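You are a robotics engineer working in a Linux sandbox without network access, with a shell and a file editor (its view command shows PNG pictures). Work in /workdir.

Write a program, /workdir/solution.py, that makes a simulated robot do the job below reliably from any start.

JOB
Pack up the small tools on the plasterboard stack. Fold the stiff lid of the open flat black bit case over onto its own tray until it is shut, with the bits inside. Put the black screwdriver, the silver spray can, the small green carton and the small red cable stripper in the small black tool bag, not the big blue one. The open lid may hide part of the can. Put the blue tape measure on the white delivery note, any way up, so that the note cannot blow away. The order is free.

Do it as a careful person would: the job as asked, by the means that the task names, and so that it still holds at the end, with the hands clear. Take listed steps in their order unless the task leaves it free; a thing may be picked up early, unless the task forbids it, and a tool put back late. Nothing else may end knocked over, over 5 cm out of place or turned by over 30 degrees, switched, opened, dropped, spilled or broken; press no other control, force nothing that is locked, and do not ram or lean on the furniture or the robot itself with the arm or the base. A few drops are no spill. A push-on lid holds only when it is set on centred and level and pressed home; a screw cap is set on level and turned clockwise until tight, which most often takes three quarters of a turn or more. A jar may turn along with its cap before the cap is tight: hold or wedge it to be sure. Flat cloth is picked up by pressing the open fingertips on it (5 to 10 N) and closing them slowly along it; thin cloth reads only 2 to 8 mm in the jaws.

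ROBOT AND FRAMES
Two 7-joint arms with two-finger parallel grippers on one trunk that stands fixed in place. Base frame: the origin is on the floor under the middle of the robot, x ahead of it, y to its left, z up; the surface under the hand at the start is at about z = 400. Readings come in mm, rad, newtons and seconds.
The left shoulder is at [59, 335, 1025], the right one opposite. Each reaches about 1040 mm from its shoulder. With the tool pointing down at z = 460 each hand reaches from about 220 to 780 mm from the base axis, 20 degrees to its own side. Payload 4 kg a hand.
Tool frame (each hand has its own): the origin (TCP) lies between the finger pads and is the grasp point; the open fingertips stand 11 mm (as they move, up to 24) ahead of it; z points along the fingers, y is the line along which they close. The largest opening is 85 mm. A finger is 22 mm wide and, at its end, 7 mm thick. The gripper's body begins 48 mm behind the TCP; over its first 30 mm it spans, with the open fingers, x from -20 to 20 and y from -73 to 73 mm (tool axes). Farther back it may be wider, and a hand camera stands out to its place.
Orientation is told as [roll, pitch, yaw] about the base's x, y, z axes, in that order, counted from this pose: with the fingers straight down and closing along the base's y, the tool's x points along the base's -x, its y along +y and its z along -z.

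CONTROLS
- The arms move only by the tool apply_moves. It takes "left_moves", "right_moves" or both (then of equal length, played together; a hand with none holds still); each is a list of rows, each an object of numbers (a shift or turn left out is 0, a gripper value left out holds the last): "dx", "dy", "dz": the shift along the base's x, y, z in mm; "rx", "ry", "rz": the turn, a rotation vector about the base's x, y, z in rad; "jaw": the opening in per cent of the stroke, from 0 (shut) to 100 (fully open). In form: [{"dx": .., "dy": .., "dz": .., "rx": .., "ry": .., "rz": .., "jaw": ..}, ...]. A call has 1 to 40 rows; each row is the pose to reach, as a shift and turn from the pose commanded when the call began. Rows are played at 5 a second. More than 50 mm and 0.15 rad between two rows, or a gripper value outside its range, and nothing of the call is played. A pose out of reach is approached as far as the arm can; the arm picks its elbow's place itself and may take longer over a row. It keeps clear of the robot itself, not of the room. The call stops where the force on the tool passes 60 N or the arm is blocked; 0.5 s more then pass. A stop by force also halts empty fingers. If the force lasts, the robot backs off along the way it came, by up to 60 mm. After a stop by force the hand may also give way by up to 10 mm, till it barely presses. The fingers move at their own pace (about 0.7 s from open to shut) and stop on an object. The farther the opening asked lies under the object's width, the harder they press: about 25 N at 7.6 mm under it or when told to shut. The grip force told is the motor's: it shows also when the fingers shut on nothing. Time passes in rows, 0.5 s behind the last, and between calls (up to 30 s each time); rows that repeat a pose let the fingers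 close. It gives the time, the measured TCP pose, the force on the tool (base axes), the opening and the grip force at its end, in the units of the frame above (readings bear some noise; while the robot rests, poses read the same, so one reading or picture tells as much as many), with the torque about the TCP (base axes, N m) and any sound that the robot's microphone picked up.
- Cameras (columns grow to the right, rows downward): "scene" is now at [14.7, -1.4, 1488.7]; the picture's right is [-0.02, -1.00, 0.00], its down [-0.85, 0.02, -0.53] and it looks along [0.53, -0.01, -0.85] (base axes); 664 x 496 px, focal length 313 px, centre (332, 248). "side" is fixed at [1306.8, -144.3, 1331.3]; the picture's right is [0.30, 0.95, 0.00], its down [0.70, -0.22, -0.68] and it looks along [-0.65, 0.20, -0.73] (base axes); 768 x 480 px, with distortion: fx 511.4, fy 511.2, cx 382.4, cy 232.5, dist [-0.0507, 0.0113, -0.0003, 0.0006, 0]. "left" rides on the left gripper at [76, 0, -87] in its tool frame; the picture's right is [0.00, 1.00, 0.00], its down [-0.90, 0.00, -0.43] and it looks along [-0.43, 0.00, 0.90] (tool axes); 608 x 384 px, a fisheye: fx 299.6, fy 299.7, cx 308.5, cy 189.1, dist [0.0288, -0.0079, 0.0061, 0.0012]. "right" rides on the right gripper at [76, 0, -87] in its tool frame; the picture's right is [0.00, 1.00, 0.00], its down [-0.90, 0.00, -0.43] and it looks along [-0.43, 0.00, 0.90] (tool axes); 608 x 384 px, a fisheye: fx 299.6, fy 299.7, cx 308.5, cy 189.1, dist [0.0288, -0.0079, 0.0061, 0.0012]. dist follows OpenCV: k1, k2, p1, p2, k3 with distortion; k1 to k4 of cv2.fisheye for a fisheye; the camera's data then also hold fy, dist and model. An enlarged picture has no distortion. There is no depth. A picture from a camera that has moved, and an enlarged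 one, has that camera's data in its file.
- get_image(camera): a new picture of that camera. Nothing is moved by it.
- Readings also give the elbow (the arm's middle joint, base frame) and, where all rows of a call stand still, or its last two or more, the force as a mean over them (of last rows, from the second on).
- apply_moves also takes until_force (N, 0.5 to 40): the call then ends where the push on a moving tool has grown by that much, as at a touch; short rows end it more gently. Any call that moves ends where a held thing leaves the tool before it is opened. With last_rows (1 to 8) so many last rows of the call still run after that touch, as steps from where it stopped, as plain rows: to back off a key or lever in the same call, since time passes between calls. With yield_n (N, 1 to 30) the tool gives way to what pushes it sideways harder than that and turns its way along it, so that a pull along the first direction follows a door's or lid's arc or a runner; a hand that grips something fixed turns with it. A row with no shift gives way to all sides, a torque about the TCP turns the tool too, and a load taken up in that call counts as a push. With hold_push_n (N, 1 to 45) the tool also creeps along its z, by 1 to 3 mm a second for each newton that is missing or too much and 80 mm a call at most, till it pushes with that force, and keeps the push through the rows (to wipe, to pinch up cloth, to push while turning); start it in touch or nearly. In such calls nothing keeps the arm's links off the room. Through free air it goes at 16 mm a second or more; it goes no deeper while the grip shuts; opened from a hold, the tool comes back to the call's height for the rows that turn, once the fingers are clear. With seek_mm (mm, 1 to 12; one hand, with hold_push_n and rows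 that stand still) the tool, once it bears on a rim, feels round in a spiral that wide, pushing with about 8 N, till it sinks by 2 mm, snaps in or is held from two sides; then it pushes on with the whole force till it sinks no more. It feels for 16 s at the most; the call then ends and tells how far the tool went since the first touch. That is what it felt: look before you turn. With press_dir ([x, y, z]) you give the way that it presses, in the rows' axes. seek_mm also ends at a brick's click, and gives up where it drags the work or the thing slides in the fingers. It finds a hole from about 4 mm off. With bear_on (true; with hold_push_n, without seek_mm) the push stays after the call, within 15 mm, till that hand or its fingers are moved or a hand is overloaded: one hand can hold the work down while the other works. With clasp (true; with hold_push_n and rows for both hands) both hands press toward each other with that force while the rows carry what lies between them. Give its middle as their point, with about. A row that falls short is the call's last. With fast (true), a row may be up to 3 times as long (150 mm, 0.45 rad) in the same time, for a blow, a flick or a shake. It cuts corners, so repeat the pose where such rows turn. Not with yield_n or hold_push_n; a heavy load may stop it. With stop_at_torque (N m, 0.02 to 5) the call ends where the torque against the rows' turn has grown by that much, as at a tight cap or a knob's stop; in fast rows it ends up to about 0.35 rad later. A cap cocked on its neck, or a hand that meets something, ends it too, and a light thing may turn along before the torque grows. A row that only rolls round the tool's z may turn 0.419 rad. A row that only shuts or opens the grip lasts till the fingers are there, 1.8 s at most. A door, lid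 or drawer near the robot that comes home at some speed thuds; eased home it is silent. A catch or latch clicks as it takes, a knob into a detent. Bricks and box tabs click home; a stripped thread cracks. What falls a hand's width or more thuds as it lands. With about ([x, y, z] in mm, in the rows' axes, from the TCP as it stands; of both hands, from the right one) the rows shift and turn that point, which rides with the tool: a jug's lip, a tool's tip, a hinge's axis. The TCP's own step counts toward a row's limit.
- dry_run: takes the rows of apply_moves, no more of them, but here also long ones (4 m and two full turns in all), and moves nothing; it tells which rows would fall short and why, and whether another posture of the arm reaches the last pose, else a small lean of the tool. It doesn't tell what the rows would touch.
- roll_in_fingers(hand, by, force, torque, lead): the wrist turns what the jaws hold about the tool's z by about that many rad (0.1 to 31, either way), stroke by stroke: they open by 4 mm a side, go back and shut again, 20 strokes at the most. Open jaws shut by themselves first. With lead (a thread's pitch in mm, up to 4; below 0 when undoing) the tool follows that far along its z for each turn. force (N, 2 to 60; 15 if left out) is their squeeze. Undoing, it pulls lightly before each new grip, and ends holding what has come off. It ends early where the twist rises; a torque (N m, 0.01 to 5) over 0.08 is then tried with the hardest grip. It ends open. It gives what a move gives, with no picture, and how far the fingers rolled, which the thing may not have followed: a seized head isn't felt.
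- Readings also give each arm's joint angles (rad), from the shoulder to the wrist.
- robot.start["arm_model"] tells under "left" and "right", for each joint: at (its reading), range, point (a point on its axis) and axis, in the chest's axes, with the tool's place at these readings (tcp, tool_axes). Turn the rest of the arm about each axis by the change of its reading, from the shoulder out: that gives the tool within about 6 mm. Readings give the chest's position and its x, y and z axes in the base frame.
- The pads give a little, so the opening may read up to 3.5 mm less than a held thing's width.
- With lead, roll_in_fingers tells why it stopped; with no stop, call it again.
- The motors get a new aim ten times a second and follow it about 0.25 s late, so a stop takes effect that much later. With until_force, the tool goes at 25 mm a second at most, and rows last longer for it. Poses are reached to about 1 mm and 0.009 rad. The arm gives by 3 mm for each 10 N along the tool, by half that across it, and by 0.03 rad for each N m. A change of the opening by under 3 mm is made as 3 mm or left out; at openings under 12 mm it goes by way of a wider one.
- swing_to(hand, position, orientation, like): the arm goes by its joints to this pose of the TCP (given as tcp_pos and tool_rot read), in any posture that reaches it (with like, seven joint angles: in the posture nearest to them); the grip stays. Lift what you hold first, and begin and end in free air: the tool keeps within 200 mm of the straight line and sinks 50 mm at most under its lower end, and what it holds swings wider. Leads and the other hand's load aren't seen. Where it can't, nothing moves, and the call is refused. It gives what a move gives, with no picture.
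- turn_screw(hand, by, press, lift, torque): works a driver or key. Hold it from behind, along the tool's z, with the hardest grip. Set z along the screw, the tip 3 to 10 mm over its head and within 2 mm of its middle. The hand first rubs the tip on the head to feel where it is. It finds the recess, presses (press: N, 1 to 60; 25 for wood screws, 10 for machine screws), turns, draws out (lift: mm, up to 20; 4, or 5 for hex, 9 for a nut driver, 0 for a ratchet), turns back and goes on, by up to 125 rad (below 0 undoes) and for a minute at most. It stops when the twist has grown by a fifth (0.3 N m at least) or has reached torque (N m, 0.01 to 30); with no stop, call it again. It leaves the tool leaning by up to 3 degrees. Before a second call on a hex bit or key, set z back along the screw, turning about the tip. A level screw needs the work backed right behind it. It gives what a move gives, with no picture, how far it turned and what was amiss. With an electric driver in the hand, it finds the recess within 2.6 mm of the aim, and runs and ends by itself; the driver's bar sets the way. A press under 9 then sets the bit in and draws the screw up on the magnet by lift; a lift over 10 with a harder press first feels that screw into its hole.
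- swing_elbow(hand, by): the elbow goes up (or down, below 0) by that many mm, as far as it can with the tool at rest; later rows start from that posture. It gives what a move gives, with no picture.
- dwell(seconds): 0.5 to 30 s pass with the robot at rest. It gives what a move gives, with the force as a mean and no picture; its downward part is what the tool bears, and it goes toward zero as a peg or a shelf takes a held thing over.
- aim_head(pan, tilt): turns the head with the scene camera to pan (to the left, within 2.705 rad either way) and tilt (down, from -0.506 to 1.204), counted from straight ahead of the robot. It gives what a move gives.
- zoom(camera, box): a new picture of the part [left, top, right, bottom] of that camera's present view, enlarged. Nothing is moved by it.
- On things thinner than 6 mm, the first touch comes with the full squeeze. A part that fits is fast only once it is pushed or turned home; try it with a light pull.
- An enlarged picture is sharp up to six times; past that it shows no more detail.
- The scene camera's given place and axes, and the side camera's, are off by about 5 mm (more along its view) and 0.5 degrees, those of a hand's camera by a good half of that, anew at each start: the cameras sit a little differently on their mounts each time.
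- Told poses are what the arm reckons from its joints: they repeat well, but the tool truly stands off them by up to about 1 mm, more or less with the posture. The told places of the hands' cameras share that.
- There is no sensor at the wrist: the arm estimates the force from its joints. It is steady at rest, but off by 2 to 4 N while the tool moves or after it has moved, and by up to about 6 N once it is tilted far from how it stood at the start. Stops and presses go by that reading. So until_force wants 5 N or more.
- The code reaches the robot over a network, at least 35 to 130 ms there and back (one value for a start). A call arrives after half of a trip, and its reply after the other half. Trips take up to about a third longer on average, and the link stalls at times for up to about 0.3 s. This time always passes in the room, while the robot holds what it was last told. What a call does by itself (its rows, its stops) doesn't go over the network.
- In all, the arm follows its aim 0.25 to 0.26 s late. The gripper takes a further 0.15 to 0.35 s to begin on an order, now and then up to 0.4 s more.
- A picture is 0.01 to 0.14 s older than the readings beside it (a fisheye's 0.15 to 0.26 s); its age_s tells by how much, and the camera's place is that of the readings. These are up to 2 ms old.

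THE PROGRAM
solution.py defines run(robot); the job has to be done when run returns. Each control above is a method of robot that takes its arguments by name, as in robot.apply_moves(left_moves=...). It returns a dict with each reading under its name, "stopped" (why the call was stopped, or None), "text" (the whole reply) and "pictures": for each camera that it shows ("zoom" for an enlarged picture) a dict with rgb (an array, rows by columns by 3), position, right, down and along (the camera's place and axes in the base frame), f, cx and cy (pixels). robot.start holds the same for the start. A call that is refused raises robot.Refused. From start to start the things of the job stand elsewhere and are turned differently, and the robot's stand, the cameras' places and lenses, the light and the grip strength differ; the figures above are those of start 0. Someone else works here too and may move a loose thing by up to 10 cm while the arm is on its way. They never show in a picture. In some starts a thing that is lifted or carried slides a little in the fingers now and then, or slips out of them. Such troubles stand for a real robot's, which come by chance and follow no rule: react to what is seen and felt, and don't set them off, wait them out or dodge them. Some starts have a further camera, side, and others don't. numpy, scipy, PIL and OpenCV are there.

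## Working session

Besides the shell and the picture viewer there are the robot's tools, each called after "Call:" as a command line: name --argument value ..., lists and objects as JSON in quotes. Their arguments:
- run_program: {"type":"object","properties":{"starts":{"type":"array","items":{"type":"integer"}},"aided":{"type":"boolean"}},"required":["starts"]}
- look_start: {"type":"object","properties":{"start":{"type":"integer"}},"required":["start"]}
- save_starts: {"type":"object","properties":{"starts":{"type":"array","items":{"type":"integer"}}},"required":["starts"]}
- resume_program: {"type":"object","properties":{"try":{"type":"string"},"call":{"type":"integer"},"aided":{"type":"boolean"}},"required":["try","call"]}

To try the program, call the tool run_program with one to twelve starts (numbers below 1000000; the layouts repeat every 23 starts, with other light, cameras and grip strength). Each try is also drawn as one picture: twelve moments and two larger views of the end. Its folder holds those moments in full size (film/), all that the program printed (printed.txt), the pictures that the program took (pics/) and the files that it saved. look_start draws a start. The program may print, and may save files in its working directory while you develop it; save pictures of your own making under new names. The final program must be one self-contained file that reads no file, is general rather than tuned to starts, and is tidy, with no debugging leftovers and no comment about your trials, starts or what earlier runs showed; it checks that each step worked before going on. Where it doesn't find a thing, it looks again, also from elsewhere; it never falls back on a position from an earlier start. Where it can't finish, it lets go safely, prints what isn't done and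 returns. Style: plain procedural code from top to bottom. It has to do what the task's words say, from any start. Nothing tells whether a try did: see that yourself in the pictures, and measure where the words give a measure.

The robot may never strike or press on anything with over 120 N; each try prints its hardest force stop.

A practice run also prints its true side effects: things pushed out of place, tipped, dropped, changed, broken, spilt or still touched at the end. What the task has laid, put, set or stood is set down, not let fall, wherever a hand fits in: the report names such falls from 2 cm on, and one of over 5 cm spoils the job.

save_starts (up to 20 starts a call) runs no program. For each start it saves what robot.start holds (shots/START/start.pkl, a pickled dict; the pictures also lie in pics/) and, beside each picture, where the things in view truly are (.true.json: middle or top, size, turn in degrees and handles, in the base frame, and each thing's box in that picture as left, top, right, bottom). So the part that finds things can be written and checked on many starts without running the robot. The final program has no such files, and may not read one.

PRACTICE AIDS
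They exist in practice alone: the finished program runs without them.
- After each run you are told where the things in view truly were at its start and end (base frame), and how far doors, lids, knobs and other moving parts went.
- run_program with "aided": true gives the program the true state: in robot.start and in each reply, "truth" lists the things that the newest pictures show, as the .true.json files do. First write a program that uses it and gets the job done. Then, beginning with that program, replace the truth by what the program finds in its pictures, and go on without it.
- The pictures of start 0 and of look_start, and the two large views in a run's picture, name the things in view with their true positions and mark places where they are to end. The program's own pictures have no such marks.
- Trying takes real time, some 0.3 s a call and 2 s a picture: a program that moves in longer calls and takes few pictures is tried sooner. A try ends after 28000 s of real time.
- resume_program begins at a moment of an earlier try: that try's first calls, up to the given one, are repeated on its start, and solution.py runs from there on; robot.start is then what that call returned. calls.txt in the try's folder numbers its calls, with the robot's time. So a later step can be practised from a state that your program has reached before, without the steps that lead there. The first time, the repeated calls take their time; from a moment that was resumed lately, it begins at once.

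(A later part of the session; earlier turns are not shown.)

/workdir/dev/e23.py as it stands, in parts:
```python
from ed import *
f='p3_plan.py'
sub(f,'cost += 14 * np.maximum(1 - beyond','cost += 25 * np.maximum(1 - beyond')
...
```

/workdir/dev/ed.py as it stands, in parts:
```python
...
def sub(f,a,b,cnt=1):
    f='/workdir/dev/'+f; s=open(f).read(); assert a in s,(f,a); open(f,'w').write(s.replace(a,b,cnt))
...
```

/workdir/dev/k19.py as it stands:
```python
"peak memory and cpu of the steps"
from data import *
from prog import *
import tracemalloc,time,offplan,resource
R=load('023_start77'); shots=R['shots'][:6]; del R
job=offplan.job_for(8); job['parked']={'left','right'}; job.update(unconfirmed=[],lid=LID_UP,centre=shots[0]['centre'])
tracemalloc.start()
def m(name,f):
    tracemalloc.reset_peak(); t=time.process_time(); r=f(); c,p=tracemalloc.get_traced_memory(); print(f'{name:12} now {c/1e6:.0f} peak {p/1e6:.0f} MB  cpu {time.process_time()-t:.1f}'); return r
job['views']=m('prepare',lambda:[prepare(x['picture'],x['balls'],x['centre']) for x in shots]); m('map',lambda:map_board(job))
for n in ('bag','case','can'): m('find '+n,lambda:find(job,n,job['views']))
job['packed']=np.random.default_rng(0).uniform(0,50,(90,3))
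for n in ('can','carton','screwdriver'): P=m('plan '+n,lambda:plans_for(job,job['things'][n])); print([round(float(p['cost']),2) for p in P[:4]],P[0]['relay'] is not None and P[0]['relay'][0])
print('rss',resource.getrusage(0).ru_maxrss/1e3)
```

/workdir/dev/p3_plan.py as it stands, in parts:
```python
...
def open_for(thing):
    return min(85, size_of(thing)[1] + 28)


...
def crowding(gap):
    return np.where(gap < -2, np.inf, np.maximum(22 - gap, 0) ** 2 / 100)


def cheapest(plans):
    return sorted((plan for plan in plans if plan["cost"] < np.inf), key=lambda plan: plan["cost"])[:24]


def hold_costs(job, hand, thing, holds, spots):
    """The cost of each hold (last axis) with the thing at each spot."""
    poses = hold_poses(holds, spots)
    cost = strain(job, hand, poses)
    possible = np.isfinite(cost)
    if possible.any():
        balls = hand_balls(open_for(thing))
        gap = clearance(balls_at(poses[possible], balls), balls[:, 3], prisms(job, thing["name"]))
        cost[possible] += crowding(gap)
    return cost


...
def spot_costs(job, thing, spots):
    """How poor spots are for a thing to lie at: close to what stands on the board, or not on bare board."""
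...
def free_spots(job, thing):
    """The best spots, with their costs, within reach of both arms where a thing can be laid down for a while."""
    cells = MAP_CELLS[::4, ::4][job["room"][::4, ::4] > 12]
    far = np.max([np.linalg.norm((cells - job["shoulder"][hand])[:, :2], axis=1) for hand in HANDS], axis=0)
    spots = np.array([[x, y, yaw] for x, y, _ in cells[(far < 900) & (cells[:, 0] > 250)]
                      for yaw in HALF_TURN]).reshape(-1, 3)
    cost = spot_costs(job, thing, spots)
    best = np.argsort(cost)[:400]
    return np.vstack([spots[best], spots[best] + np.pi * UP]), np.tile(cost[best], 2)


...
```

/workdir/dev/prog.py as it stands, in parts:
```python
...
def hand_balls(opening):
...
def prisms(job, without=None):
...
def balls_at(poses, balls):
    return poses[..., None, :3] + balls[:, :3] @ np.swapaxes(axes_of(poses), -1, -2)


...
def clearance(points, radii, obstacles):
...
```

```bash
cd /workdir/dev; cat p0_head.py p1_motion.py
```

```text
"""Packs up the small tools on the plasterboard stack.

Things are found by fitting their known shapes to the pictures, each hold is planned together with the
place where the thing is to be set down, and each step is checked by sight, grip width or touch.
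Lengths are in mm and angles in rad, in the base frame.
"""
import itertools

import cv2
import numpy as np
from scipy.spatial.transform import Rotation

TABLE = 400.0
UP = np.array([0.0, 0.0, 1.0])
HANDS = ("left", "right")
MAP_CELLS = np.stack(np.meshgrid(np.arange(-200, 1500, 5), np.arange(-1300, 1300, 5), TABLE), -1)[:, :, 0]

WRIST, UPPER_ARM, FOREARM = 309.5, 420.9, 314.4
MAX_STRETCH, MIN_STRETCH = 728.0, 300.0
SQUEEZE, CARRY_MARGIN = 10.0, 45.0

BAG_ROOM, BAG_FLOOR, BAG_RIM = np.array([132.0, 80.0]), 421.0, 605.0
HINGE_BACK, HINGE_HEIGHT, LID_LENGTH, LID_THICKNESS = 57.0, 11.0, 117.0, 11.0


# ---------------------------------------------------------------- shapes
# A shape is a list of convex parts, each an array of corners; x runs along the thing and z up from the table.

def slab(half_width, *sections):
    """A part with flat sides, from (x, bottom, top) sections."""
    return np.array([[x, y, z] for x, *levels in sections for z in levels for y in (-half_width, half_width)], float)


def block(length, width, height):
    return slab(width / 2, (-length / 2, 0, height), (length / 2, 0, height))


def rod(height, *sections):
    """A round part that lies along x, from (x, radius) sections."""
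    angles = np.arange(12) * np.pi / 6
    return np.array([[x, r * np.cos(a), height + r * np.sin(a)] for x, r in sections for a in angles])


def disc(radius, bottom, top):
    angles = np.arange(20) * np.pi / 10
    return np.array([[radius * np.cos(a), radius * np.sin(a), z] for z in (bottom, top) for a in angles])


def bit_case(degrees):
    """The tray, with its front toward +x, and the lid opened by so much."""
    lid = slab(70, (2, 0, LID_THICKNESS), (LID_LENGTH, 0, LID_THICKNESS))
    lid = Rotation.from_euler("y", -degrees, degrees=True).apply(lid) + [-HINGE_BACK, 0, HINGE_HEIGHT]
    return [block(110, 140, HINGE_HEIGHT), lid]


def mirrored(*corners):
    """A part from the corners of one of its four like quarters."""
    return np.vstack([np.multiply(corners, [x, y, 1.0]) for x in (-1, 1) for y in (-1, 1)])


# The bare tray looks much like the shut case, so touch and sound decide which of the lid's angles are looked for.
LID_ANGLES = (100, 112, 86, 65, 42, 20, 0)
LID_UP, LID_NOT_DOWN, LID_ANYWHERE = range(3), range(5), range(7)

# Each thing has one shape for each way in which it can rest.
SHAPES = {
    "carton": [[block(70, 50, 40)], [block(70, 40, 50)], [block(50, 40, 70)]],
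    "stripper": [[slab(14.5, (-29, 0, 10), (-7, 0, 26), (7, 0, 26), (29, 0, 10))]],
    "screwdriver": [[rod(15.5, (-107, 9), (-100, 15.5), (-45, 15.5), (-6, 11)), rod(15.5, (-6, 3.5), (105, 3.5))]],
    "can": [[rod(26, (-67, 26), (41, 26), (50, 21), (55, 11)), rod(26, (55, 11), (68, 11))]],
    "tape": [[slab(15.5, (-34, 5, 42), (-24, 0, 58), (-9, 0, 66), (9, 0, 66), (24, 0, 58), (34, 5, 42))],
             [block(72, 66, 32)]],
    "note": [[block(148, 105, 1)]],
    "case": [bit_case(degrees) for degrees in LID_ANGLES],
    "bag": [[block(300, 200, 100), block(200, 184, 170),
             slab(92, (100, 0, 170), (150, 0, 197)), slab(92, (-100, 0, 170), (-150, 0, 197))]],
    "big bag": [[mirrored((240, 165, 0), (278, 100, 0), (220, 186, 85), (277, 130, 128), (150, 150, 215), (250, 118, 255))]],
    "spool": [[disc(85, 68, 73), disc(85, 0, 5)]],
}

# The room that the bags take up, with handles, pockets and contents: (half length, half width, corner radius, height).
BULK = {"bag": [(154, 102, 15, 205), (65, 155, 40, 175)],
        "big bag": [(265, 155, 30, 250), (250, 178, 15, 107), (120, 200, 45, 200), (240, 115, 0, 330)]}

# How each thing is searched for round a patch of its colour: the step, the steps along and across it, and the yaws.
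HALF_TURN, FULL_TURN = np.arange(12) * np.pi / 12, np.arange(24) * np.pi / 12
SEARCH = {"bag": (12, 4, 4, HALF_TURN), "big bag": (20, 5, 5, HALF_TURN), "spool": (8, 3, 3, [0]),
          "case": (10, 4, 4, FULL_TURN[::2]), "note": (10, 3, 3, HALF_TURN), "carton": (6, 2, 2, HALF_TURN),
          "stripper": (5, 2, 2, HALF_TURN), "tape": (6, 2, 2, HALF_TURN), "screwdriver": (6, 4, 2, FULL_TURN),
          "can": (6, 10, 3, FULL_TURN)}
LEAST_MATCH = {"bag": 0.2, "big bag": 0.15, "spool": 0.14, "case": 0.27, "note": 0.35, "carton": 0.12,
               "stripper": 0.2, "tape": 0.28, "screwdriver": 0.2, "can": 0.16}

# Where along a thing the pads may take it, the best place first.
HOLD_PLACES = {"carton": (0, -15, 15), "stripper": (0, -8, 8), "screwdriver": (-52, -40, -66),
               "can": (-8, 12, -30, 25), "tape": (0,)}
# The two bulky things get an end of the bag each: how far beyond its middle they are to lie.
BAG_ENDS = {"can": -58, "carton": 58}
PITCHES, LEANS = np.radians([-20, -10, 0, 8, 15, 21, 27, 33, 39]), np.radians([0, -10, 10, -20, 20])

TO_PACK = ("screwdriver", "stripper", "can", "carton")
TASKS = {"case": "the bit case is not shut", "tape": "the tape measure is not on the delivery note",
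         "screwdriver": "the screwdriver is not in the bag", "stripper": "the cable stripper is not in the bag",
         "carton": "the green carton is not in the bag", "can": "the spray can is not in the bag"}


def unit(angle):
    return np.array([np.cos(angle), np.sin(angle), 0.0])


def wrap(angle):
    return (angle + np.pi) % (2 * np.pi) - np.pi


def turned(points, angle):
    """Points turned about the upright axis; the angle may be an array that broadcasts against them."""
    c, s = np.cos(angle), np.sin(angle)
    x, y = c * points[..., 0] - s * points[..., 1], s * points[..., 0] + c * points[..., 1]
    return np.stack([x, y, points[..., 2] + 0 * x], -1)


def placed(points, spot):
    """Points of a shape that stands on the table at spot = [x, y, yaw]."""
    spot = np.asarray(spot, float)
    return turned(np.asarray(points, float), spot[..., 2]) + spot * [1, 1, 0] + TABLE * UP


def shape_of(thing):
    return SHAPES[thing["name"]][thing["rest"]]


def size_of(thing):
    return np.ptp(np.vstack(shape_of(thing)), axis=0)


# ---------------------------------------------------------------- poses and reach
# A pose is [x, y, z, heading, pitch, roll]. The heading is the side on which the hand's camera sits,
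# the pitch swings the fingers toward that side, and the roll turns the hand about that direction.

def axes_of(poses):
    angles = np.asarray(poses, float)[..., [3, 5, 4]] * [1, 1, -1]
    turn = Rotation.from_euler("ZXY", angles.reshape(-1, 3)).as_matrix()
    return turn.reshape(angles.shape + (3,)) * [1, -1, -1]


def shifted(pose, by):
    return pose + np.r_[by, 0, 0, 0]


def bearing(job, hand, poses):
    """The direction from the shoulder; at this heading the last joint stands in the middle of its range."""
    offset = poses[..., :3] - job["shoulder"][hand]
    return np.arctan2(offset[..., 1], offset[..., 0])


def pose_now(job, hand):
    place = np.array(job["read"][hand + "_tcp_pos"])
    turn = Rotation.from_euler("xyz", job["read"][hand + "_tool_rot"]).as_matrix() * [-1, -1, 1]
    heading, roll, pitch = Rotation.from_matrix(turn).as_euler("ZXY")
    joints = job["read"][hand + "_joint angles"]
    twist = joints[6] + joints[4] * np.cos(joints[5])
    near = bearing(job, hand, place) + (-twist if hand == "left" else twist)
    return np.r_[place, near + wrap(heading - near), -pitch, roll]


def opening_now(job, hand):
    return job["read"][hand + "_gripper_width"]


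def unwound(job, hand, poses):
    poses = np.array(poses, float)
    middle = bearing(job, hand, poses)
    poses[..., 3] = middle + wrap(poses[..., 3] - middle)
    return poses


def strain(job, hand, poses):
    """How awkward poses are for an arm; infinite where they are out of its reach."""
    fingers = axes_of(poses)[..., 2]
    arm = poses[..., :3] - WRIST * fingers - job["shoulder"][hand]
    stretch = np.linalg.norm(arm, axis=-1)
    bend = np.arccos(np.clip((arm * fingers).sum(-1) / stretch, -1, 1))
    straight = np.arccos(np.clip((stretch ** 2 + FOREARM ** 2 - UPPER_ARM ** 2) / (2 * stretch * FOREARM), -1, 1))
    twist = np.abs(wrap(poses[..., 3] - bearing(job, hand, poses)))
    across = np.arctan2(arm[..., 1], arm[..., 0]) * (-1 if hand == "left" else 1)
    cost = (np.maximum(stretch - 705, 0) ** 2 / 500 + 2 * np.maximum(straight + 0.15 - bend, 0)
            + 3 * np.maximum(twist - 2.3, 0) + 50 * np.maximum(across - 1.17, 0))
    return np.where((stretch > MAX_STRETCH) | (stretch < MIN_STRETCH), np.inf, cost)


def effort(job, hand, poses):
    """A small price on changing hands and on turning the wrist, so that a plan once begun is kept."""
    return np.abs(poses[..., 3:] - pose_now(job, hand)[3:]) @ [0.1, 0.3, 0.3] + 0.5 * (hand in job["parked"])


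# ---------------------------------------------------------------- room for the hand
# The hand and its load are balls [x, y, z, radius]; what stands on the table is upright prisms
# [x, y, yaw, half length, half width, corner radius, top].

def tip_length(opening):
    return 24 - 13 * (opening / 85) ** 2.3


def hand_balls(opening):
    tip, half = tip_length(opening), opening / 2
    knuckle, elbow = np.array([half + 22, tip - 49]), np.array([55 + 0.095 * opening, -64 - 0.27 * opening])
    balls = []
    for x, y in itertools.product((-1, 1), repeat=2):
        balls += [[5 * x, y * (half + 6), tip - back, 7] for back in (6, 18, 30)]
        balls += [[10 * x, y * side, z, 8.5] for side, z in np.linspace(knuckle, elbow - [1, 0], 4)]
        balls += [[-42, 8 * y, -102 + 10 * x, 13]]
    balls += [[0, 0, -68, 20], [0, -24, -80, 20], [0, 24, -80, 20], [81, 0, -99, 22], [55, 0, -114, 9]]
    balls += [[60, y, -152, 17] for y in (-30, 0, 30)]
    balls += [[0, 0, z, 39] for z in range(-125, -290, -25)] + [[0, 0, -WRIST, 60]]
    return np.array(balls, float)


def shape_balls(thing):
    balls = []
    for part in shape_of(thing):
        low, high = part.min(0), part.max(0)
        radius = min(9, (high - low).min() / 2)
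        xs = np.linspace(low[0] + radius, high[0] - radius, int((high - low)[0] / 22) + 2)
        ys, zs = ((low[i] + radius, high[i] - radius) for i in (1, 2))
        balls += [[x, y, z, radius] for x, y, z in itertools.product(xs, ys, zs)]
    return np.unique(balls, axis=0)


def prisms(job, without=None):
    rows = []
    for name, thing in job["things"].items():
        if name in BULK:
            rows += [[*thing["spot"], *outline, TABLE + height] for *outline, height in BULK[name]]
        elif name not in (without, "note"):
            for part in shape_of(thing):
                low, high = part.min(0), part.max(0)
                middle, half = placed((low + high) / 2, thing["spot"]), (high - low) / 2
                rows.append([*middle[:2], thing["spot"][2], *half[:2], half[0] * (name == "spool"), TABLE + high[2]])
    return np.array(rows)


def balls_at(poses, balls):
    return poses[..., None, :3] + balls[:, :3] @ np.swapaxes(axes_of(poses), -1, -2)


def beside(points, prism):
    """The distance from a prism in plan view, below zero inside it."""
    local = np.abs(turned(points - [prism[0], prism[1], 0], -prism[2])[..., :2]) - prism[3:5] + prism[5]
    return np.linalg.norm(np.maximum(local, 0), axis=-1) + np.minimum(local.max(-1), 0) - prism[5]


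def clearance(points, radii, obstacles):
    gap = np.full(points.shape[:-2], np.inf)
    for prism in obstacles:
        side, above = beside(points, prism), points[..., 2] - prism[6]
        distance = np.hypot(np.maximum(side, 0), np.maximum(above, 0)) + np.minimum(np.maximum(side, above), 0)
        gap = np.minimum(gap, (distance - radii).min(-1))
    return gap


def rise_needed(poses, balls, obstacles, margin):
    points = balls_at(poses, balls)
    level = np.full(points.shape[:-1], TABLE)
    for prism in obstacles:
        level = np.where(beside(points, prism) < balls[:, 3] + 25, np.maximum(level, prism[6]), level)
    return np.maximum((level + margin + balls[:, 3] - points[..., 2]).max(-1), 0)


# ---------------------------------------------------------------- moving

def line_through(poses, step=45.0):
    """Poses at most one row apart, along straight legs."""
    path = []
    for a, b in zip(poses[:-1], poses[1:]):
        rows = max(np.linalg.norm(b[:3] - a[:3]) / step, np.linalg.norm(b[3:] - a[3:]) / min(0.12, step / 120))
        path += list(np.linspace(a, b, int(rows) + 2)[1:])


def route(job, hand, start, goal, balls, margin):
    """A way that stays in reach and rises over whatever lies between its ends."""
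    way = np.vstack([start, line_through([start, goal], 35)])
    arm = way[:, :3] - WRIST * axes_of(way)[..., 2] - job["shoulder"][hand]
    out = np.hypot(arm[:, 0], arm[:, 1])
    allowed = np.clip(out, 250, np.sqrt(np.maximum(MAX_STRETCH ** 2 - arm[:, 2] ** 2, 250 ** 2)))
    way[1:, :2] += (arm[:, :2] * (allowed / out - 1)[:, None])[1:]
    needed = way[:, 2] + rise_needed(way, balls, prisms(job), margin)
    rows_apart = np.abs(np.subtract.outer(np.arange(len(way)), np.arange(len(way))))
    way[:, 2] = (needed - 28 * np.maximum(rows_apart - 1, 0)).max(1)
    return line_through([start, *way])


def rows_for(job, hand, path, opening=None):
    now = pose_now(job, hand)
    turns = Rotation.from_matrix(axes_of(path) @ axes_of(now).T).as_rotvec()
    jaw = {} if opening is None else {"jaw": float(np.clip(opening / 0.85, 0, 100))}
    return {hand + "_moves": [dict(zip(("dx", "dy", "dz", "rx", "ry", "rz"), map(float, row)), **jaw)
                              for row in np.c_[path[:, :3] - now[:3], turns]]}


def in_reach(job, hand, path):
    chosen = np.unique(np.linspace(0, len(path) - 1, min(40, len(path) // 2 + 2)).round().astype(int))
    try:
        return "short" not in job["robot"].dry_run(**rows_for(job, hand, path[chosen]))["text"]
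    except job["robot"].Refused:
        return False


def play(job, hand, path, opening=None, **options):
    """Runs a path, and tells whether the hand came to its end without a stop."""
    job["parked"].discard(hand)
    path = line_through([pose_now(job, hand), *path], 49)
    for first in range(0, len(path), 39):
        part = path[first:first + 39]
        reply = job["robot"].apply_moves(**rows_for(job, hand, np.vstack([part, part[-1]]), opening), **options)
        job["read"].update(reply)
        job["heard"] += reply["text"]
        if reply["stopped"] or np.linalg.norm(reply[hand + "_tcp_pos"] - part[-1, :3]) > 12:
            return False
    return True


def move(job, hand, *poses, step=45.0, **options):
    return play(job, hand, line_through([pose_now(job, hand), *poses], step), **options)


def set_jaws(job, hand, opening):
    rows = rows_for(job, hand, pose_now(job, hand)[None], opening)
    job["read"].update(job["robot"].apply_moves(**rows))


def empty_route(job, hand, goal):
    return route(job, hand, pose_now(job, hand), goal, hand_balls(85), 50)


def park(job, hand):
    """Takes an empty hand up and to the side, with the elbow up and the wrist unwound."""
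    if hand in job["parked"]:
        return
    side = 1 if hand == "left" else -1
    goal = np.array([300, 600 * side, 950, 0.85 * side, 0, 0])
    now = pose_now(job, hand)
    high = shifted(now, max(0, 720 - now[2]) * UP)
    way = np.vstack([line_through([now, high]), route(job, hand, high, goal, hand_balls(85), 50)])
    arrived = play(job, hand, way)
    joints = np.array(job["read"][hand + "_joint angles"])
    if pose_now(job, hand)[2] > 700 and (not arrived or abs(joints[4]) > 1 or abs(joints[6]) > 1 or joints[5] < 0):
        turn = Rotation.from_matrix(axes_of(goal) * [-1, 1, -1]).as_euler("xyz")
        try:
            job["read"].update(job["robot"].swing_to(hand=hand, position=goal[:3].tolist(), orientation=turn.tolist(),
                                                     like=[-0.85, 0.25, 0, 1.92, 0, 0.98, 0]))
        except job["robot"].Refused:
            return
    job["parked"].add(hand)


def park_both(job):
    for hand in HANDS:
        park(job, hand)


def make_room_for(job, hand):
    park(job, HANDS[1 - HANDS.index(hand)])
```

```bash
cd /workdir/dev; cat p2_vision.py
```

```text
# ---------------------------------------------------------------- seeing

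def project(view, points):
    offset = points - view["position"]
    x, y, z = offset @ view["right"], offset @ view["down"], offset @ view["along"]
    if view.get("model") == "fisheye":
        radius = np.hypot(x, y) + 1e-6
        angle = np.arctan2(radius, z)
        scale = angle * np.polyval([*view["dist"][::-1], 1], angle ** 2) / radius
    else:
        scale = 1 / np.maximum(z, 1)
    return np.stack([view["cx"] + view["f"] * x * scale, view["cy"] + view["f"] * y * scale], -1).astype(np.float32)


def robot_balls(job):
    """Both arms and hands as they stand, with their loads."""
    balls = []
    for hand in HANDS:
        pose, own = pose_now(job, hand), hand_balls(opening_now(job, hand))
        if job["load"] and job["load"]["hand"] == hand:
            own = np.vstack([own, job["load"]["balls"]])
        balls.append(np.c_[balls_at(pose, own), own[:, 3]])
        shoulder, elbow = job["shoulder"][hand], job["read"][hand + "_elbow"]
        joints = [shoulder - 280 * UP, shoulder, elbow, pose[:3] - WRIST * axes_of(pose)[:, 2]]
        balls += [np.c_[np.linspace(a, b, 10), np.full(10, 66)] for a, b in zip(joints, joints[1:])]
    return np.vstack(balls + [np.linspace([0, 0, 0, 170], [0, 0, 1000, 130], 10)])


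def sample(image, pixels):
    """An image's values at any array of pixel places; zero outside it."""
    flat = pixels.reshape(-1, 2)
    padded = np.resize(flat, (len(flat) // 1000 + 1, 1000, 2))
    values = cv2.remap(image, padded, None, cv2.INTER_LINEAR).reshape(-1, *image.shape[2:])
    return values[:len(flat)].reshape(pixels.shape[:-1] + image.shape[2:])


def ramp(values, low, high):
    return np.clip((values - low) / (high - low), 0, 1)


def unhidden(picture, balls):
    """One where a picture shows the room, zero where it shows the robot or nothing."""
    mask = np.zeros(picture["rgb"].shape[:2], np.float32)
    reach = 335 if picture.get("model") == "fisheye" else 9000
    cv2.circle(mask, (int(picture["cx"]), int(picture["cy"])), reach, 1, -1)
    ring = np.array([np.cos(a) * picture["right"] + np.sin(a) * picture["down"] for a in np.arange(10) * np.pi / 5])
    for *middle, radius in balls:
        if (middle - picture["position"]) @ picture["along"] > radius + 12:
            shell = middle + (radius + 2.5) * np.vstack([ring, picture["along"], -picture["along"]])
            cv2.fillConvexPoly(mask, cv2.convexHull(project(picture, shell).astype(np.int32)), 0)
    if picture.get("model") == "fisheye":
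        mask[-22:] = 0
        mask[200:] = np.minimum.accumulate(mask[200:])
    return cv2.morphologyEx(mask, cv2.MORPH_OPEN, np.ones((25, 31)))


def gradients(image):
    """The squares and the product of an image's slopes across and down, smoothed a little."""
    dx, dy = (cv2.Sobel(image, -1, *order) / 8 for order in ((1, 0), (0, 1)))
    return [cv2.GaussianBlur(product.mean(-1), (0, 0), 0.7) for product in (dx * dx, dy * dy, dx * dy)]


def cue_maps(off, warmth):
    """From a picture's log colours against the board: its sharp edges, and how much each pixel looks like each thing."""
    red, green, blue = np.moveaxis(off, -1, 0)
    light, slope = off.mean(-1), np.sqrt(sum(gradients(off)[:2]))
    xx, yy, xy = gradients(off - cv2.GaussianBlur(off, (0, 0), 3))
    scale = cv2.dilate(xx + yy, np.ones((5, 5))) + 0.012 ** 2
    grey, dark, bluish = ramp(np.ptp(off, axis=-1), 0.16, 0.08), ramp(-light, 0.22, 0.5), ramp(blue - red, 0.1, 0.25)
    plain = grey * ramp(np.abs(light + 0.08), 0.36, 0.22) * ramp(slope, 0.035, 0.015)
    black, glint = dark * (1 - bluish), cv2.morphologyEx(light, cv2.MORPH_TOPHAT, np.ones((31, 31)))
    cues = {"carton": ramp(green - np.maximum(red, blue), 0.05, 0.2),
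            "stripper": ramp(red - np.maximum(green, blue), 0.15, 0.35),
            "tape": np.maximum(dark, bluish), "screwdriver": black, "case": black, "bag": black,
            "big bag": np.maximum(dark, bluish) * ramp(blue - red, -0.02, 0.08),
            "spool": ramp(warmth, 0.05, 0.12) * ramp(light, -0.2, 0),
            "note": ramp(light + 2 * (blue - green), 0.1, 0.25) * ramp(light, 0.7, 0.5) * grey,
            "can": ramp(glint, 0.3, 0.9) * ramp(light, 0.15, 0.6) * ramp(np.ptp(off, axis=-1), 0.25, 0.1)}
    return {"cues": cues, "plain": plain, "blue": bluish, "relief": ramp(slope, 0.01, 0.08), "warmth": warmth,
            "edges": np.dstack([(xx - yy) / scale, 2 * xy / scale])}


def prepare(picture, balls, centre):
    """Adds maps to a picture: what each pixel looks like against the board round it, and its edges."""
    view, seen = dict(picture), unhidden(picture, balls)
    tone = np.log(cv2.GaussianBlur(np.float32(picture["rgb"]), (0, 0), 1) + 8)
    spread = np.arange(-330, 331, 15)
    pixels = project(view, centre + np.stack(np.meshgrid(spread, spread, 0), -1).reshape(-1, 3))
    tones = sample(tone, pixels)[sample(seen, pixels) > 0.99]
    if len(tones) < 20:
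        tones = tone[::8, ::8].reshape(-1, 3)
    tones = tones[np.argsort(tones.sum(1))]
    board = np.median(tones[len(tones) * 4 // 10:len(tones) * 9 // 10], axis=0)
    small = tone[::4, ::4] - board
    usable = seen[::4, ::4] * ramp(np.ptp(small, axis=-1), 0.11, 0.05)
    shade = np.zeros_like(small)
    for width in (12, 8, 6, 6):
        off = small - shade
        weight = (usable * ramp(np.abs(off.mean(-1) + 0.06), 0.27, 0.17) * ramp(np.ptp(off, axis=-1), 0.1, 0.05))[..., None]
        total = cv2.GaussianBlur(weight, (0, 0), width)[..., None] + 0.002
        shade = (cv2.GaussianBlur(weight * small, (0, 0), width) + 0.002 * shade) / total
    off = tone - board - cv2.resize(shade, tone.shape[1::-1])
    return dict(view, seen=seen, **cue_maps(off, (tone - board) @ np.float32([1.03, 0.03, -0.97])))


def look(job, hand):
    picture = job["robot"].get_image(camera=hand)["pictures"][hand]
    return prepare(picture, robot_balls(job), job["centre"])


def outline(view, corners, count):
    """Points, evenly spread, round the outline of a convex part as a camera sees it."""
    corners = np.minimum(corners, [np.inf, np.inf, view["position"][2] - 25])
    offset = corners - view["position"]
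    loop = cv2.convexHull(np.float32(offset[:, :2] / offset[:, 2:] * 1000), returnPoints=False)[:, 0]
    loop = corners[np.r_[loop, loop[0]]]
    along = np.r_[0, np.cumsum(np.linalg.norm(np.diff(loop, axis=0), axis=1))]
    return np.stack([np.interp(np.arange(count) * along[-1] / count, along, axis) for axis in loop.T], -1)


def silhouette(view, things):
    """Where things are in a picture, with a margin that is wider for the soft bags."""
    mask = np.zeros(view["seen"].shape, np.uint8)
    for thing in things:
        for part in shape_of(thing):
            pixels = project(view, outline(view, placed(part, thing["spot"]), 60))
            loop = [np.rint(np.clip(pixels, -3000, 3000)).astype(np.int32)]
            cv2.fillPoly(mask, loop, 1)
            cv2.polylines(mask, loop, True, 1, 14 if thing["name"] in BULK else 7)
    return mask


def outline_marks(view, thing):
    """Points on a thing's whole outline, in its own frame, and the outward direction at each in the picture."""
    loops = [outline(view, placed(part, thing["spot"]), int(np.ptp(part, axis=0).sum() ** 0.5 * 3)) for part in shape_of(thing)]
    pixels = [project(view, loop) for loop in loops]
    points, normals = [], []
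    for loop, own in zip(loops, pixels):
        normal = (np.roll(own, 1, 0) - np.roll(own, -1, 0))[:, ::-1] * np.float32([1, -1])
        normal /= np.linalg.norm(normal, axis=1, keepdims=True) + 1e-6
        free = [all(cv2.pointPolygonTest(other, tuple(map(float, pixel)), False) < 0 for other in pixels if other is not own)
                for pixel in own + 2 * normal]
        points.append(loop[free])
        normals.append(normal[free])
    return turned(np.vstack(points) - placed([0, 0, 0], thing["spot"]), -thing["spot"][2]), np.vstack(normals)


def doubled(directions):
    """Directions as the edge map holds them: with their angle doubled, so that their sign is lost."""
    x, y = (directions / (np.linalg.norm(directions, axis=-1, keepdims=True) + 1e-6)).T
    return np.c_[x * x - y * y, 2 * x * y]


def sheen(view, thing, spots, areas, edges):
    """The marks of the bare metal can: lengthwise streaks, a narrow glint that is strongest on its shoulder, and its neck."""
    back, shoulder = rod(26, *((x, 26) for x in range(-60, 41, 10))), rod(26, (30, 26), (38, 26), (45, 23), (50, 19))
    neck = np.array([[x, y, 35] for x in (55, 58) for y in range(-8, 9, 4)])
    total = 0
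    for marks, peak, weights in ((back[back[:, 2] > 30], 0.08, [-0.35, -0.05, -0.08, -0.4]),
                                 (shoulder[shoulder[:, 2] > 30], 0.11, [0, 0, 0, 0]), (neck, 0, [0, 0, 0.07, 0.03])):
        along = np.subtract(*(project(view, placed(marks + [x, 0, 0], thing["spot"])) for x in (-2, 2)))
        pixels = project(view, placed(marks, spots[:, None]))
        glint, plain, seen, relief = np.moveaxis(sample(areas, pixels), -1, 0)
        crosswise = (sample(edges, pixels) * doubled(along)).sum(-1)
        total += peak * (seen * glint).max(1) + (seen * (np.stack([glint, plain, relief, crosswise], -1) @ weights)).mean(1)
    return total


def blue_button(view, thing, spots, areas):
    """The mark of the tape measure: whichever way it rests, its top is blue toward one end."""
    top = np.array([[x, 0, size_of(thing)[2] - 4] for x in (-23, 23)])
    _, _, seen, blue = np.moveaxis(sample(areas, project(view, placed(top, spots[:, None]))), -1, 0)
    return 0.15 * ((seen * blue).max(1) - 0.6 * seen.mean(1))


def match(views, thing, spots, step):
    """How well the pictures show a thing's outline at each of some spots near its own, from 0 to 1."""
    total, weight = 0, 0.5 * len(views) ** 0.5
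    for view in views:
        middle = placed([0, 0, 0], thing["spot"])
        if not (np.abs(project(view, middle) - [view["cx"], view["cy"]]) < [400, 290]).all():
            continue
        per_mm = view["f"] / np.linalg.norm(middle - view["position"])
        blur = max(1, round(step * per_mm / 2))
        if blur not in view["blurred"]:
            view["blurred"][blur] = [cv2.GaussianBlur(layers, (0, 0), max(blur - 0.7, 0.3)) for layers in view["layers"]]
        areas, edges = view["blurred"][blur]
        points, normals = outline_marks(view, thing)
        pixels = project(view, placed(points, spots[:, None]))
        inside, outside = (sample(areas, pixels + side * (blur + 2.5) * normals) for side in (-1, 1))
        edge = (sample(edges, pixels) * doubled(normals)).sum(-1) * blur ** 0.5
        seen = np.minimum(inside[..., 2], outside[..., 2])
        total += (seen * (edge * (0.3 + 0.7 * outside[..., 1]) - outside[..., 0])).mean(1) / 2
        if thing["name"] == "can":
            total += seen.mean(1) * sheen(view, thing, spots, areas, edges)
        else:
            total += (seen * inside[..., 0]).mean(1) / 2
        total += blue_button(view, thing, spots, areas) if thing["name"] == "tape" else 0
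        weight += seen.mean(1)
    return total / weight * (1 + 0.5 / len(views) ** 0.5) + np.zeros(len(spots))


def settle(views, thing, step, along, across, turns):
    """Moves a thing to the best spot of a grid round it; the grid's extent is given in steps."""
    x, y, turn = (axis.ravel() for axis in np.mgrid[-along:along + 1, -across:across + 1, -turns:turns + 1])
    spots = thing["spot"] + step * (turned(np.c_[x, y, 0 * x], thing["spot"][2]) + np.outer(turn, UP) * 2 / size_of(thing)[0])
    scores = match(views, thing, spots, step)
    return dict(thing, spot=spots[scores.argmax()], score=scores.max())


def seeds(job, views, name, middle, reach, count):
    """Places on the table where the pictures show the most of a thing's colour, with little of it round about."""
    size = np.ptp(SHAPES[name][0][0], axis=0)
    spread = np.arange(-reach, reach + 1, 5)
    cells = np.stack(np.meshgrid(spread, spread, 0), -1)[:, :, 0] + [*middle[:2], TABLE + SHAPES[name][0][0][:, 2].mean()]
    layers = np.array([sample(view["layers"][0], project(view, cells)) for view in views])
    cue = (layers[..., 0] * layers[..., 2]).sum(0) / (layers[..., 2].sum(0) + 0.5)
    width = np.sqrt(size[0] * size[1]) / 15
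    strength = cv2.GaussianBlur(cue, (0, 0), width) - cv2.GaussianBlur(cue, (0, 0), 2 * width)
    strength[(on_map(job["off board"], cells) > 60 + size[1] / 2) | (np.linalg.norm(cells - middle, axis=-1) > reach)] = 0
    found = []
    while len(found) < count and strength.max() > 0.015 + 0.2 * (found[0][0] if found else 0):
        found.append((strength.max(), cells.reshape(-1, 3)[strength.argmax()]))
        strength[np.linalg.norm(cells - found[-1][1], axis=-1) < 10 * width] = 0
    return [cell for _, cell in found]


def layered(job, name, view):
    """A picture's maps for one thing, with the other known things blanked out."""
    others = [thing for other, thing in job["things"].items() if other not in (name, "note")]
    paper = silhouette(view, [thing for other, thing in job["things"].items() if other == "note" != name])
    cue = view["cues"][name] * (1 - paper if name == "can" else 1)
    areas = np.dstack([cue, np.maximum(view["plain"], paper * view["cues"]["note"]),
                       view["seen"] * (1 - silhouette(view, others)), view["relief" if name == "can" else "blue"]])
    return dict(view, layers=[areas, view["edges"]], blurred={})


def apart(thing, other):
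    """How far two fits of one thing differ."""
    probe = np.array([[-30, 0, 0], [30, 0, 0]])
    gaps = np.linalg.norm(placed(probe, thing["spot"]) - placed(probe, other["spot"]), axis=1)
    return gaps.max() + 10 * (thing["rest"] != other["rest"])


def merit(job, thing, near):
    """By how much a fit is good enough, with a little for staying put and for lying the usual way up."""
    name, spot = thing["name"], thing["spot"]
    off_board = on_map(job["off board"], spot) - size_of(thing)[1] / 2
    value = thing["score"] - LEAST_MATCH[name] - 0.12 * ramp(off_board, 0, 60) - (off_board > 70)
    value -= 0.06 * (name != "case" and thing["rest"] > 0)
    if near:
        turned_round = name == "case" and thing["rest"] not in LID_UP and np.cos(spot[2] - near["spot"][2]) < 0
        return value + 0.08 / (1 + (apart(thing, near) / 20) ** 2) - turned_round
    doubts = sum(other["name"] == name and np.linalg.norm((spot - other["spot"])[:2]) < 60 for other in job["unconfirmed"])
    return min(value, value * 0.4 ** doubts)


def find(job, name, views, near=None):
    """Fits a thing's shapes to a survey, or to one picture of where it last was. Gives the thing, or None."""
    views = [layered(job, name, view) for view in views]
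    middle, reach, count = (job["centre"], 750, 5) if len(views) > 1 else (placed([0, 0, 0], near["spot"]), 190, 3)
    step, along, across, turns = SEARCH[name]
    rests = job["lid"] if name == "case" else range(len(SHAPES[name]))
    tries = [settle(views, dict(near, rest=rest), step, 3, 3, 2) for rest in rests if near]
    for cell, rest, yaw in itertools.product(seeds(job, views, name, middle, reach, count), rests, turns):
        spot = cell * [1, 1, 0] - turned(SHAPES[name][rest][0].mean(0) * [1, 1, 0], yaw) + yaw * UP
        tries.append(settle(views, {"name": name, "rest": rest, "spot": spot}, step, along, across, 0))
    for keep, fineness in ((16, 1), (12, 0.5), (7, 0.25), (4, 0.12)):
        kept = []
        for thing in sorted(tries, key=lambda thing: -merit(job, thing, near)):
            if len(kept) < keep and all(apart(thing, other) > min(step * fineness, 9) for other in kept):
                kept.append(thing)
        fine = max(step * fineness, 1)
        kept += [settle(views, dict(thing, spot=thing["spot"] + turn * UP), fine, int(size_of(thing)[0] / 2 / fine), 1, 0)
                 for thing in kept[:1] for turn in (0, np.pi)]
        tries = [settle(views, thing, fine, 2, 2, 2) for thing in kept]
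    best = max(tries, key=lambda thing: merit(job, thing, near), default=None)
    return best if best and merit(job, best, near) > 0 else None


def on_map(layer, points):
    return sample(layer, np.float32((points[..., :2] - MAP_CELLS[0, 0, :2]) / 5))


def beyond_edges(places, board, inward):
    """How far places lie beyond the near edge and the two sides of a rectangle round the board's points."""
    outward = np.array([unit(inward + turn) for turn in (np.pi / 2, np.pi, -np.pi / 2)]).T
    return (places @ outward - (board @ outward).max(0)).max(-1)


def map_board(job):
    """From a survey: how far each place is from the nearest clutter or edge, and how far it lies off the grey board."""
    layers = [np.dstack([view["plain"], view["warmth"], np.ones_like(view["seen"])]) * view["seen"][..., None]
              for view in job["views"]]
    plain, warmth, seen = np.moveaxis(sum(sample(layer, project(view, MAP_CELLS))
                                          for layer, view in zip(layers, job["views"])), -1, 0)
    bare = np.uint8(plain > 0.7 * seen + 0.2)
    labels = cv2.connectedComponents(cv2.erode(bare, np.ones((5, 5))))[1]
    areas = np.bincount(labels.ravel()) * (np.bincount(labels.ravel(), (warmth - 0.035 * seen).ravel()) < 0)
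    areas[0] = 0
    large = np.uint8(areas[labels] >= 0.04 * areas.max())
    groups = cv2.connectedComponents(cv2.dilate(large, np.ones((35, 35))))[1]
    cells = MAP_CELLS[large * (groups == groups[labels == areas.argmax()][0]) > 0]
    inward = max(np.radians(np.arange(-75, 75, 0.5)), key=lambda angle: (beyond_edges(cells, cells, angle) > -15).sum())
    job["off board"] = np.float32(beyond_edges(MAP_CELLS, cells, inward).clip(0))
    job["room"] = 5 * cv2.distanceTransform(bare * (job["off board"] < 10), cv2.DIST_L2, 5)
```

```bash
cd /workdir/dev; cat p4_task.py; cat build.py ed.py; free -m
```

```text
# ---------------------------------------------------------------- the lid

def fold_lid(job):
    """Takes the lid by its edge, turns it past half way and lets it go. Tells whether a hand came to it."""
    plan = reach_for(job, "case", choose_fold)
    if plan is None:
        return False
    hand, path = plan["hand"], plan["path"]
    if move(job, hand, path[0], step=5, until_force=8):
        set_jaws(job, hand, 0)
        if opening_now(job, hand) > 1.5:
            play(job, hand, path[1:], until_force=30)
        set_jaws(job, hand, 34)
    now = pose_now(job, hand)
    clear = shifted(now, -55 * axes_of(now)[:, 2])
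    move(job, hand, clear, np.r_[clear[:2], max(clear[2], TABLE + 220), path[0, 3:]], step=25)
    job["lid"] = LID_ANYWHERE
    check_on(job, hand, "case")
    return True


def press_lid(job):
    """Pushes the lid down and presses it, harder if need be. Tells whether its catch was heard."""
    plan = reach_for(job, "case", choose_push)
    if plan is None:
        return False
    hand, path = plan["hand"], plan["path"]
    if move(job, hand, path[0], step=5, until_force=8) and play(job, hand, path[1:], until_force=30):
        for force in (20, 30, 40):
            if "click" not in job["heard"]:
                move(job, hand, shifted(path[-1], -34 * UP), step=2.5, until_force=force)
    move(job, hand, np.r_[pose_now(job, hand)[:2], TABLE + 200, path[-1, 3:]])
    clicked = "click" in job["heard"]
    job["lid"] = LID_ANYWHERE if clicked else LID_NOT_DOWN
    check_on(job, hand, "case")
    return clicked


def shut_case(job):
    """Folds the lid over and presses it home; it counts as shut once it has clicked and is seen to lie down."""
    for _ in range(6):
        if not locate(job, "case"):
            return False
        angle = LID_ANGLES[job["things"]["case"]["rest"]]
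        if job["clicked"] and angle <= 20:
            return True
        if angle < 60 or not fold_lid(job):
            job["clicked"] = "case" in job["things"] and press_lid(job)
    return False


# ---------------------------------------------------------------- taking and setting down

def holding(job):
    """Whether the jaws are still kept apart by the load."""
    load = job["load"]
    return opening_now(job, load["hand"]) > size_of(load["thing"])[1] - SQUEEZE + 1.5 and "left the" not in job["heard"]


def drag_clear(job, name, plan):
    """Draws a thing out of a corner where the jaws have no room, with the fingertips pressed on its top."""
    hand, path = plan["hand"], plan["path"]
    if not move(job, hand, shifted(path[0], -12 * UP), step=3, until_force=6):
        play(job, hand, path[1:] + pose_now(job, hand) - path[0], hold_push_n=7, press_dir=[0, 0, -1])
    move(job, hand, shifted(pose_now(job, hand), 25 * UP), shifted(path[-1], 170 * UP))
    check_on(job, hand, name)


def take(job, name):
    """Picks a thing up and keeps the plan for it as the job's load. Tells whether it is in the hand."""
    plan = reach_for(job, name, choose_plan)
    if plan is None and name in job["things"]:
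        plan = reach_for(job, name, choose_plan_or_drag)
    if plan is None:
        forget(job, name)
        return False
    if "path" in plan:
        drag_clear(job, name, plan)
        return False
    hand, grasp, thing = plan["hand"], plan["grasp"], job["things"][name]
    width = size_of(thing)[1]
    move(job, hand, grasp, step=5, until_force=8)
    if np.linalg.norm(pose_now(job, hand)[:3] - grasp[:3]) < 7:
        set_jaws(job, hand, width - SQUEEZE)
        if -7 < opening_now(job, hand) - width < 14 and job["read"][hand + "_gripper_force"] > 5:
            job["load"] = dict(plan, thing=job["things"].pop(name), balls=load_balls(thing, plan["hold"]))
            if move(job, hand, *way_out(job, thing, plan["hold"], grasp), step=12) and holding(job):
                return True
            job["things"][name] = thing
            if holding(job):
                move(job, hand, grasp, step=5, until_force=8)
            let_go(job)
            return False
    job["missed"].append(grasp)
    job["unconfirmed"].append(thing)
    set_jaws(job, hand, open_for(thing))
    move(job, hand, shifted(grasp, 100 * UP))
    forget(job, name)
    return False


def let_go(job):
    """Opens the hand a little and draws it straight up, clear of what is round it."""
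    load, job["load"] = job["load"], None
    hand = load["hand"]
    set_jaws(job, hand, max(opening_now(job, hand), size_of(load["thing"])[1] - 2) + 14)
    now = pose_now(job, hand)
    rise = rise_needed(now, hand_balls(85), prisms(job), 25)
    move(job, hand, shifted(now, 30 * UP), shifted(now, max(rise, 100) * UP), step=30)
    set_jaws(job, hand, 85)


def carry_over(job, goal):
    """Carries the load, low over the table, to above the first of its goal poses that the arm reaches."""
    load = job["load"]
    hand = load["hand"]
    for pose in goal:
        way = route(job, hand, pose_now(job, hand), pose, carrying_balls(load["thing"], load["hold"]), CARRY_MARGIN)
        if in_reach(job, hand, np.vstack([way, line_through([way[-1], pose])])):
            return pose if play(job, hand, way) and holding(job) else None
    return None


def touch_down(job, pose):
    """Feels its way over a pose and down. Gives how far above the pose the load came to bear; infinite if it did not."""
    hand = job["load"]["hand"]
    now = pose_now(job, hand)
    if not move(job, hand, np.r_[pose[:2], now[2], pose[3:]], shifted(pose, min(now[2] - pose[2], 65) * UP),
                step=5, until_force=8):
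        now = pose_now(job, hand)
        return now[2] - pose[2] if np.linalg.norm(now[:2] - pose[:2]) < 6 else np.inf
    if move(job, hand, shifted(pose, -14 * UP), step=3, until_force=6) or not holding(job):
        return np.inf
    return pose_now(job, hand)[2] - pose[2]


def put_on_table(job):
    """Sets the load on the note or on its relay spot, and sees where it has come to rest."""
    load = job["load"]
    hand, thing = load["hand"], load["thing"]
    pose = carry_over(job, goal_poses(job, thing, load))
    if pose is None:
        return False
    move(job, hand, shifted(pose, min(pose_now(job, hand)[2] - pose[2], 45) * UP), step=30)
    if touch_down(job, pose) > 45 or not holding(job):
        return False
    hold = load["hold"]
    yaw = pose[3] - hold[3]
    job["things"][thing["name"]] = dict(thing, spot=np.r_[(pose[:3] - turned(hold[:3], yaw))[:2], yaw])
    let_go(job)
    look_again(job, hand, thing["name"])
    return True


def put_in_bag(job, highest):
    """Sets the load down on the lowest of the places that it feels in the bag, unless that is too high over its floor."""
    load = job["load"]
    hand, thing = load["hand"], load["thing"]
    if carry_over(job, goal_poses(job, thing, load)) is None:
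        return False
    places, felt = goal_poses(job, thing, load), []
    for pose in places:
        over = np.r_[pose[:2], pose_now(job, hand)[2], pose[3:]]
        reachable = in_reach(job, hand, line_through([pose_now(job, hand), over, shifted(pose, 15 * UP)]))
        felt.append(touch_down(job, pose) if reachable else np.inf)
        if not holding(job):
            return False
        if felt[-1] < (40 if thing["name"] in BAG_ENDS else 22) or len(felt) == len(places) and felt[-1] < min(felt) + 5:
            break
        if reachable:
            move(job, hand, shifted(pose_now(job, hand), 35 * UP))
    else:
        felt.append(touch_down(job, places[np.argmin(felt)]) if places else np.inf)
    if felt[-1] > highest or not holding(job):
        return False
    bag = job["things"]["bag"]["spot"]
    tops = turned(balls_at(pose_now(job, hand), load["balls"]) - [*bag[:2], BAG_FLOOR], -bag[2])
    job["packed"] = np.vstack([job["packed"], tops + load["balls"][:, 3:] * UP])
    let_go(job)
    return True


def put_down_here(job):
    """The last resort: lowers the load straight down till it bears on something, and lets it go."""
    hand = job["load"]["hand"]
    if holding(job):
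        now = pose_now(job, hand)
        move(job, hand, np.r_[now[:2], TABLE + job["load"]["hold"][2] - 10, now[3:]], step=4, until_force=6)
    let_go(job)


def over_bag(job, hand):
    bag = job["things"]["bag"]["spot"]
    return (np.abs(turned(pose_now(job, hand)[:3] - bag * [1, 1, 0], -bag[2])[:2]) < BAG_ROOM - 15).all()


def give_up_load(job):
    """After a failed delivery: lays the load back on the table if it is still held, and frees the hand."""
    load = job["load"]
    hand, thing = load["hand"], load["thing"]
    if holding(job):
        spots, rough = free_spots(job, thing)
        cost = rough + hold_costs(job, hand, thing, load["hold"][None], spots)[:, 0]
        load["relay"] = np.vstack([spots[np.argsort(cost)[:6]], thing["spot"]])
        if put_on_table(job):
            return
    put_down_here(job)
    forget(job, thing["name"])


def on_note(job):
    tape, note = job["things"].get("tape"), job["things"].get("note")
    if tape is None or note is None:
        return False
    offset = turned(np.r_[tape["spot"][:2] - note["spot"][:2], 0], -note["spot"][2])
    return abs(offset[0]) < 40 and abs(offset[1]) < 22


def deliver(job, name):
    """Brings one thing to its goal, by way of the table where one hand cannot reach both."""
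    goal = "note" if name == "tape" else "bag"
    for attempt in range(8):
        if not (locate(job, goal) and locate(job, name)):
            return False
        if name == "tape" and on_note(job):
            return True
        if not take(job, name):
            continue
        hand = job["load"]["hand"]
        if job["load"]["relay"] is None and goal == "bag":
            if put_in_bag(job, max(72, 50 + 10 * attempt)):
                return True
            if over_bag(job, hand) and not holding(job):
                print("The", name, "slipped from the fingers into the bag.")
                let_go(job)
                return True
        elif put_on_table(job) and name == "tape":
            look_again(job, hand, "note")
        if job["load"]:
            give_up_load(job)
            forget(job, goal)
    return name == "tape" and on_note(job)


# ---------------------------------------------------------------- the job

def see_to(job, name):
    """Does one part of the job, or only checks it if it is done. After an error it puts down what it holds."""
    if name in job["done"] and name in TO_PACK:
        return
    job["done"].discard(name)
    try:
        if shut_case(job) if name == "case" else deliver(job, name):
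            job["done"].add(name)
    except Exception as error:
        print("Interrupted at the", name + ":", error)
        if job["load"]:
            put_down_here(job)
        forget(job, name)


def new_job(robot):
    """What the program knows: the last readings, what it has seen, what it holds and what it has done."""
    start = robot.start
    return {"robot": robot, "read": dict(start), "heard": "", "parked": set(), "load": None,
            "views": [], "things": {}, "unconfirmed": [], "missed": [],
            "lid": LID_UP, "clicked": False, "packed": np.zeros((0, 3)), "done": set(),
            "shoulder": {hand: np.add(start["chest position"], start["arm_model"][hand]["point"][1]) for hand in HANDS},
            "centre": np.add(start["left_tcp_pos"], start["right_tcp_pos"]) * [0.5, 0.5, 0] + TABLE * UP}


def run(robot):
    job = new_job(robot)
    try:
        for names in (("case", "tape", "screwdriver", "stripper"), ("can", "carton"), TASKS):
            take_stock(job)
            for obstacle in ("big bag", "spool"):
                locate(job, obstacle)
            for name in names:
                see_to(job, name)
        park_both(job)
    except Exception as error:
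        print("Stopped early:", error)
    for name, complaint in TASKS.items():
        if name not in job["done"]:
            print("Not done:", complaint)
import glob
s=''.join(open(f).read() for f in sorted(glob.glob('/workdir/dev/p[0-9]_*.py')))
open('/workdir/dev/prog.py','w').write(s)
import re
def sub(f,a,b,cnt=1):
    f='/workdir/dev/'+f; s=open(f).read(); assert a in s,(f,a); open(f,'w').write(s.replace(a,b,cnt))
def func(f,name,new):
    f='/workdir/dev/'+f; s=open(f).read(); m=re.search(r'^def %s\(.*?(?=^\n\n|\Z)'%name,s,re.S|re.M); assert m,name
    open(f,'w').write(s[:m.start()]+new.strip('\n')+'\n'+s[m.end():])
               total        used        free      shared  buff/cache   available
Mem:            3984         285        3784          13          77        3699
Swap:              0           0           0
```

```bash
cd /workdir/dev; cat > e25.py <<'EOF'
from ed import *
sub('p3_plan.py','''    possible = np.isfinite(cost)
    if possible.any():
        balls = hand_balls(open_for(thing))
        gap = clearance(balls_at(poses[possible], balls), balls[:, 3], prisms(job, thing["name"]))
        cost[possible] += crowding(gap)
    return cost
''','''    possible, balls, obstacles = np.isfinite(cost), hand_balls(open_for(thing)), prisms(job, thing["name"])
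    if possible.any():
        gaps = [clearance(balls_at(batch, balls), balls[:, 3], obstacles) for batch in batches(poses[possible])]
        cost[possible] += crowding(np.concatenate(gaps))
    return cost
''')
sub('p3_plan.py','''    cost = spot_costs(job, thing, spots)
    best''','''    cost = np.concatenate([spot_costs(job, thing, batch) for batch in batches(spots)])
    best''')
sub('p3_plan.py','''def cheapest(plans):''','''def batches(rows):
    """A long array in short parts, to keep the need for memory small."""
    return np.array_split(rows, len(rows) // 500 + 1)


def cheapest(plans):''')
sub('p2_vision.py','''        fine = max(step * fineness, 1)
''','''        fine, views = max(step * fineness, 1), [dict(view, blurred={}) for view in views]
''')
EOF
python3 e25.py; python3 build.py; python3 k19.py
```

```text
prepare      now 84 peak 101 MB  cpu 0.7
map          now 85 peak 121 MB  cpu 0.4
find bag     now 86 peak 157 MB  cpu 6.5
find case    now 86 peak 163 MB  cpu 6.1
find can     now 86 peak 157 MB  cpu 6.0
plan can     now 86 peak 98 MB  cpu 6.4
[21.65, 22.54, 22.61, 23.75] [ 540.   -200.      2.09]
plan carton  now 86 peak 98 MB  cpu 5.1
[14.64, 17.34, 17.45, 17.5] False
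plan screwdriver now 86 peak 98 MB  cpu 5.0
[16.42, 16.96, 17.14, 17.21] False
rss 266.688
```

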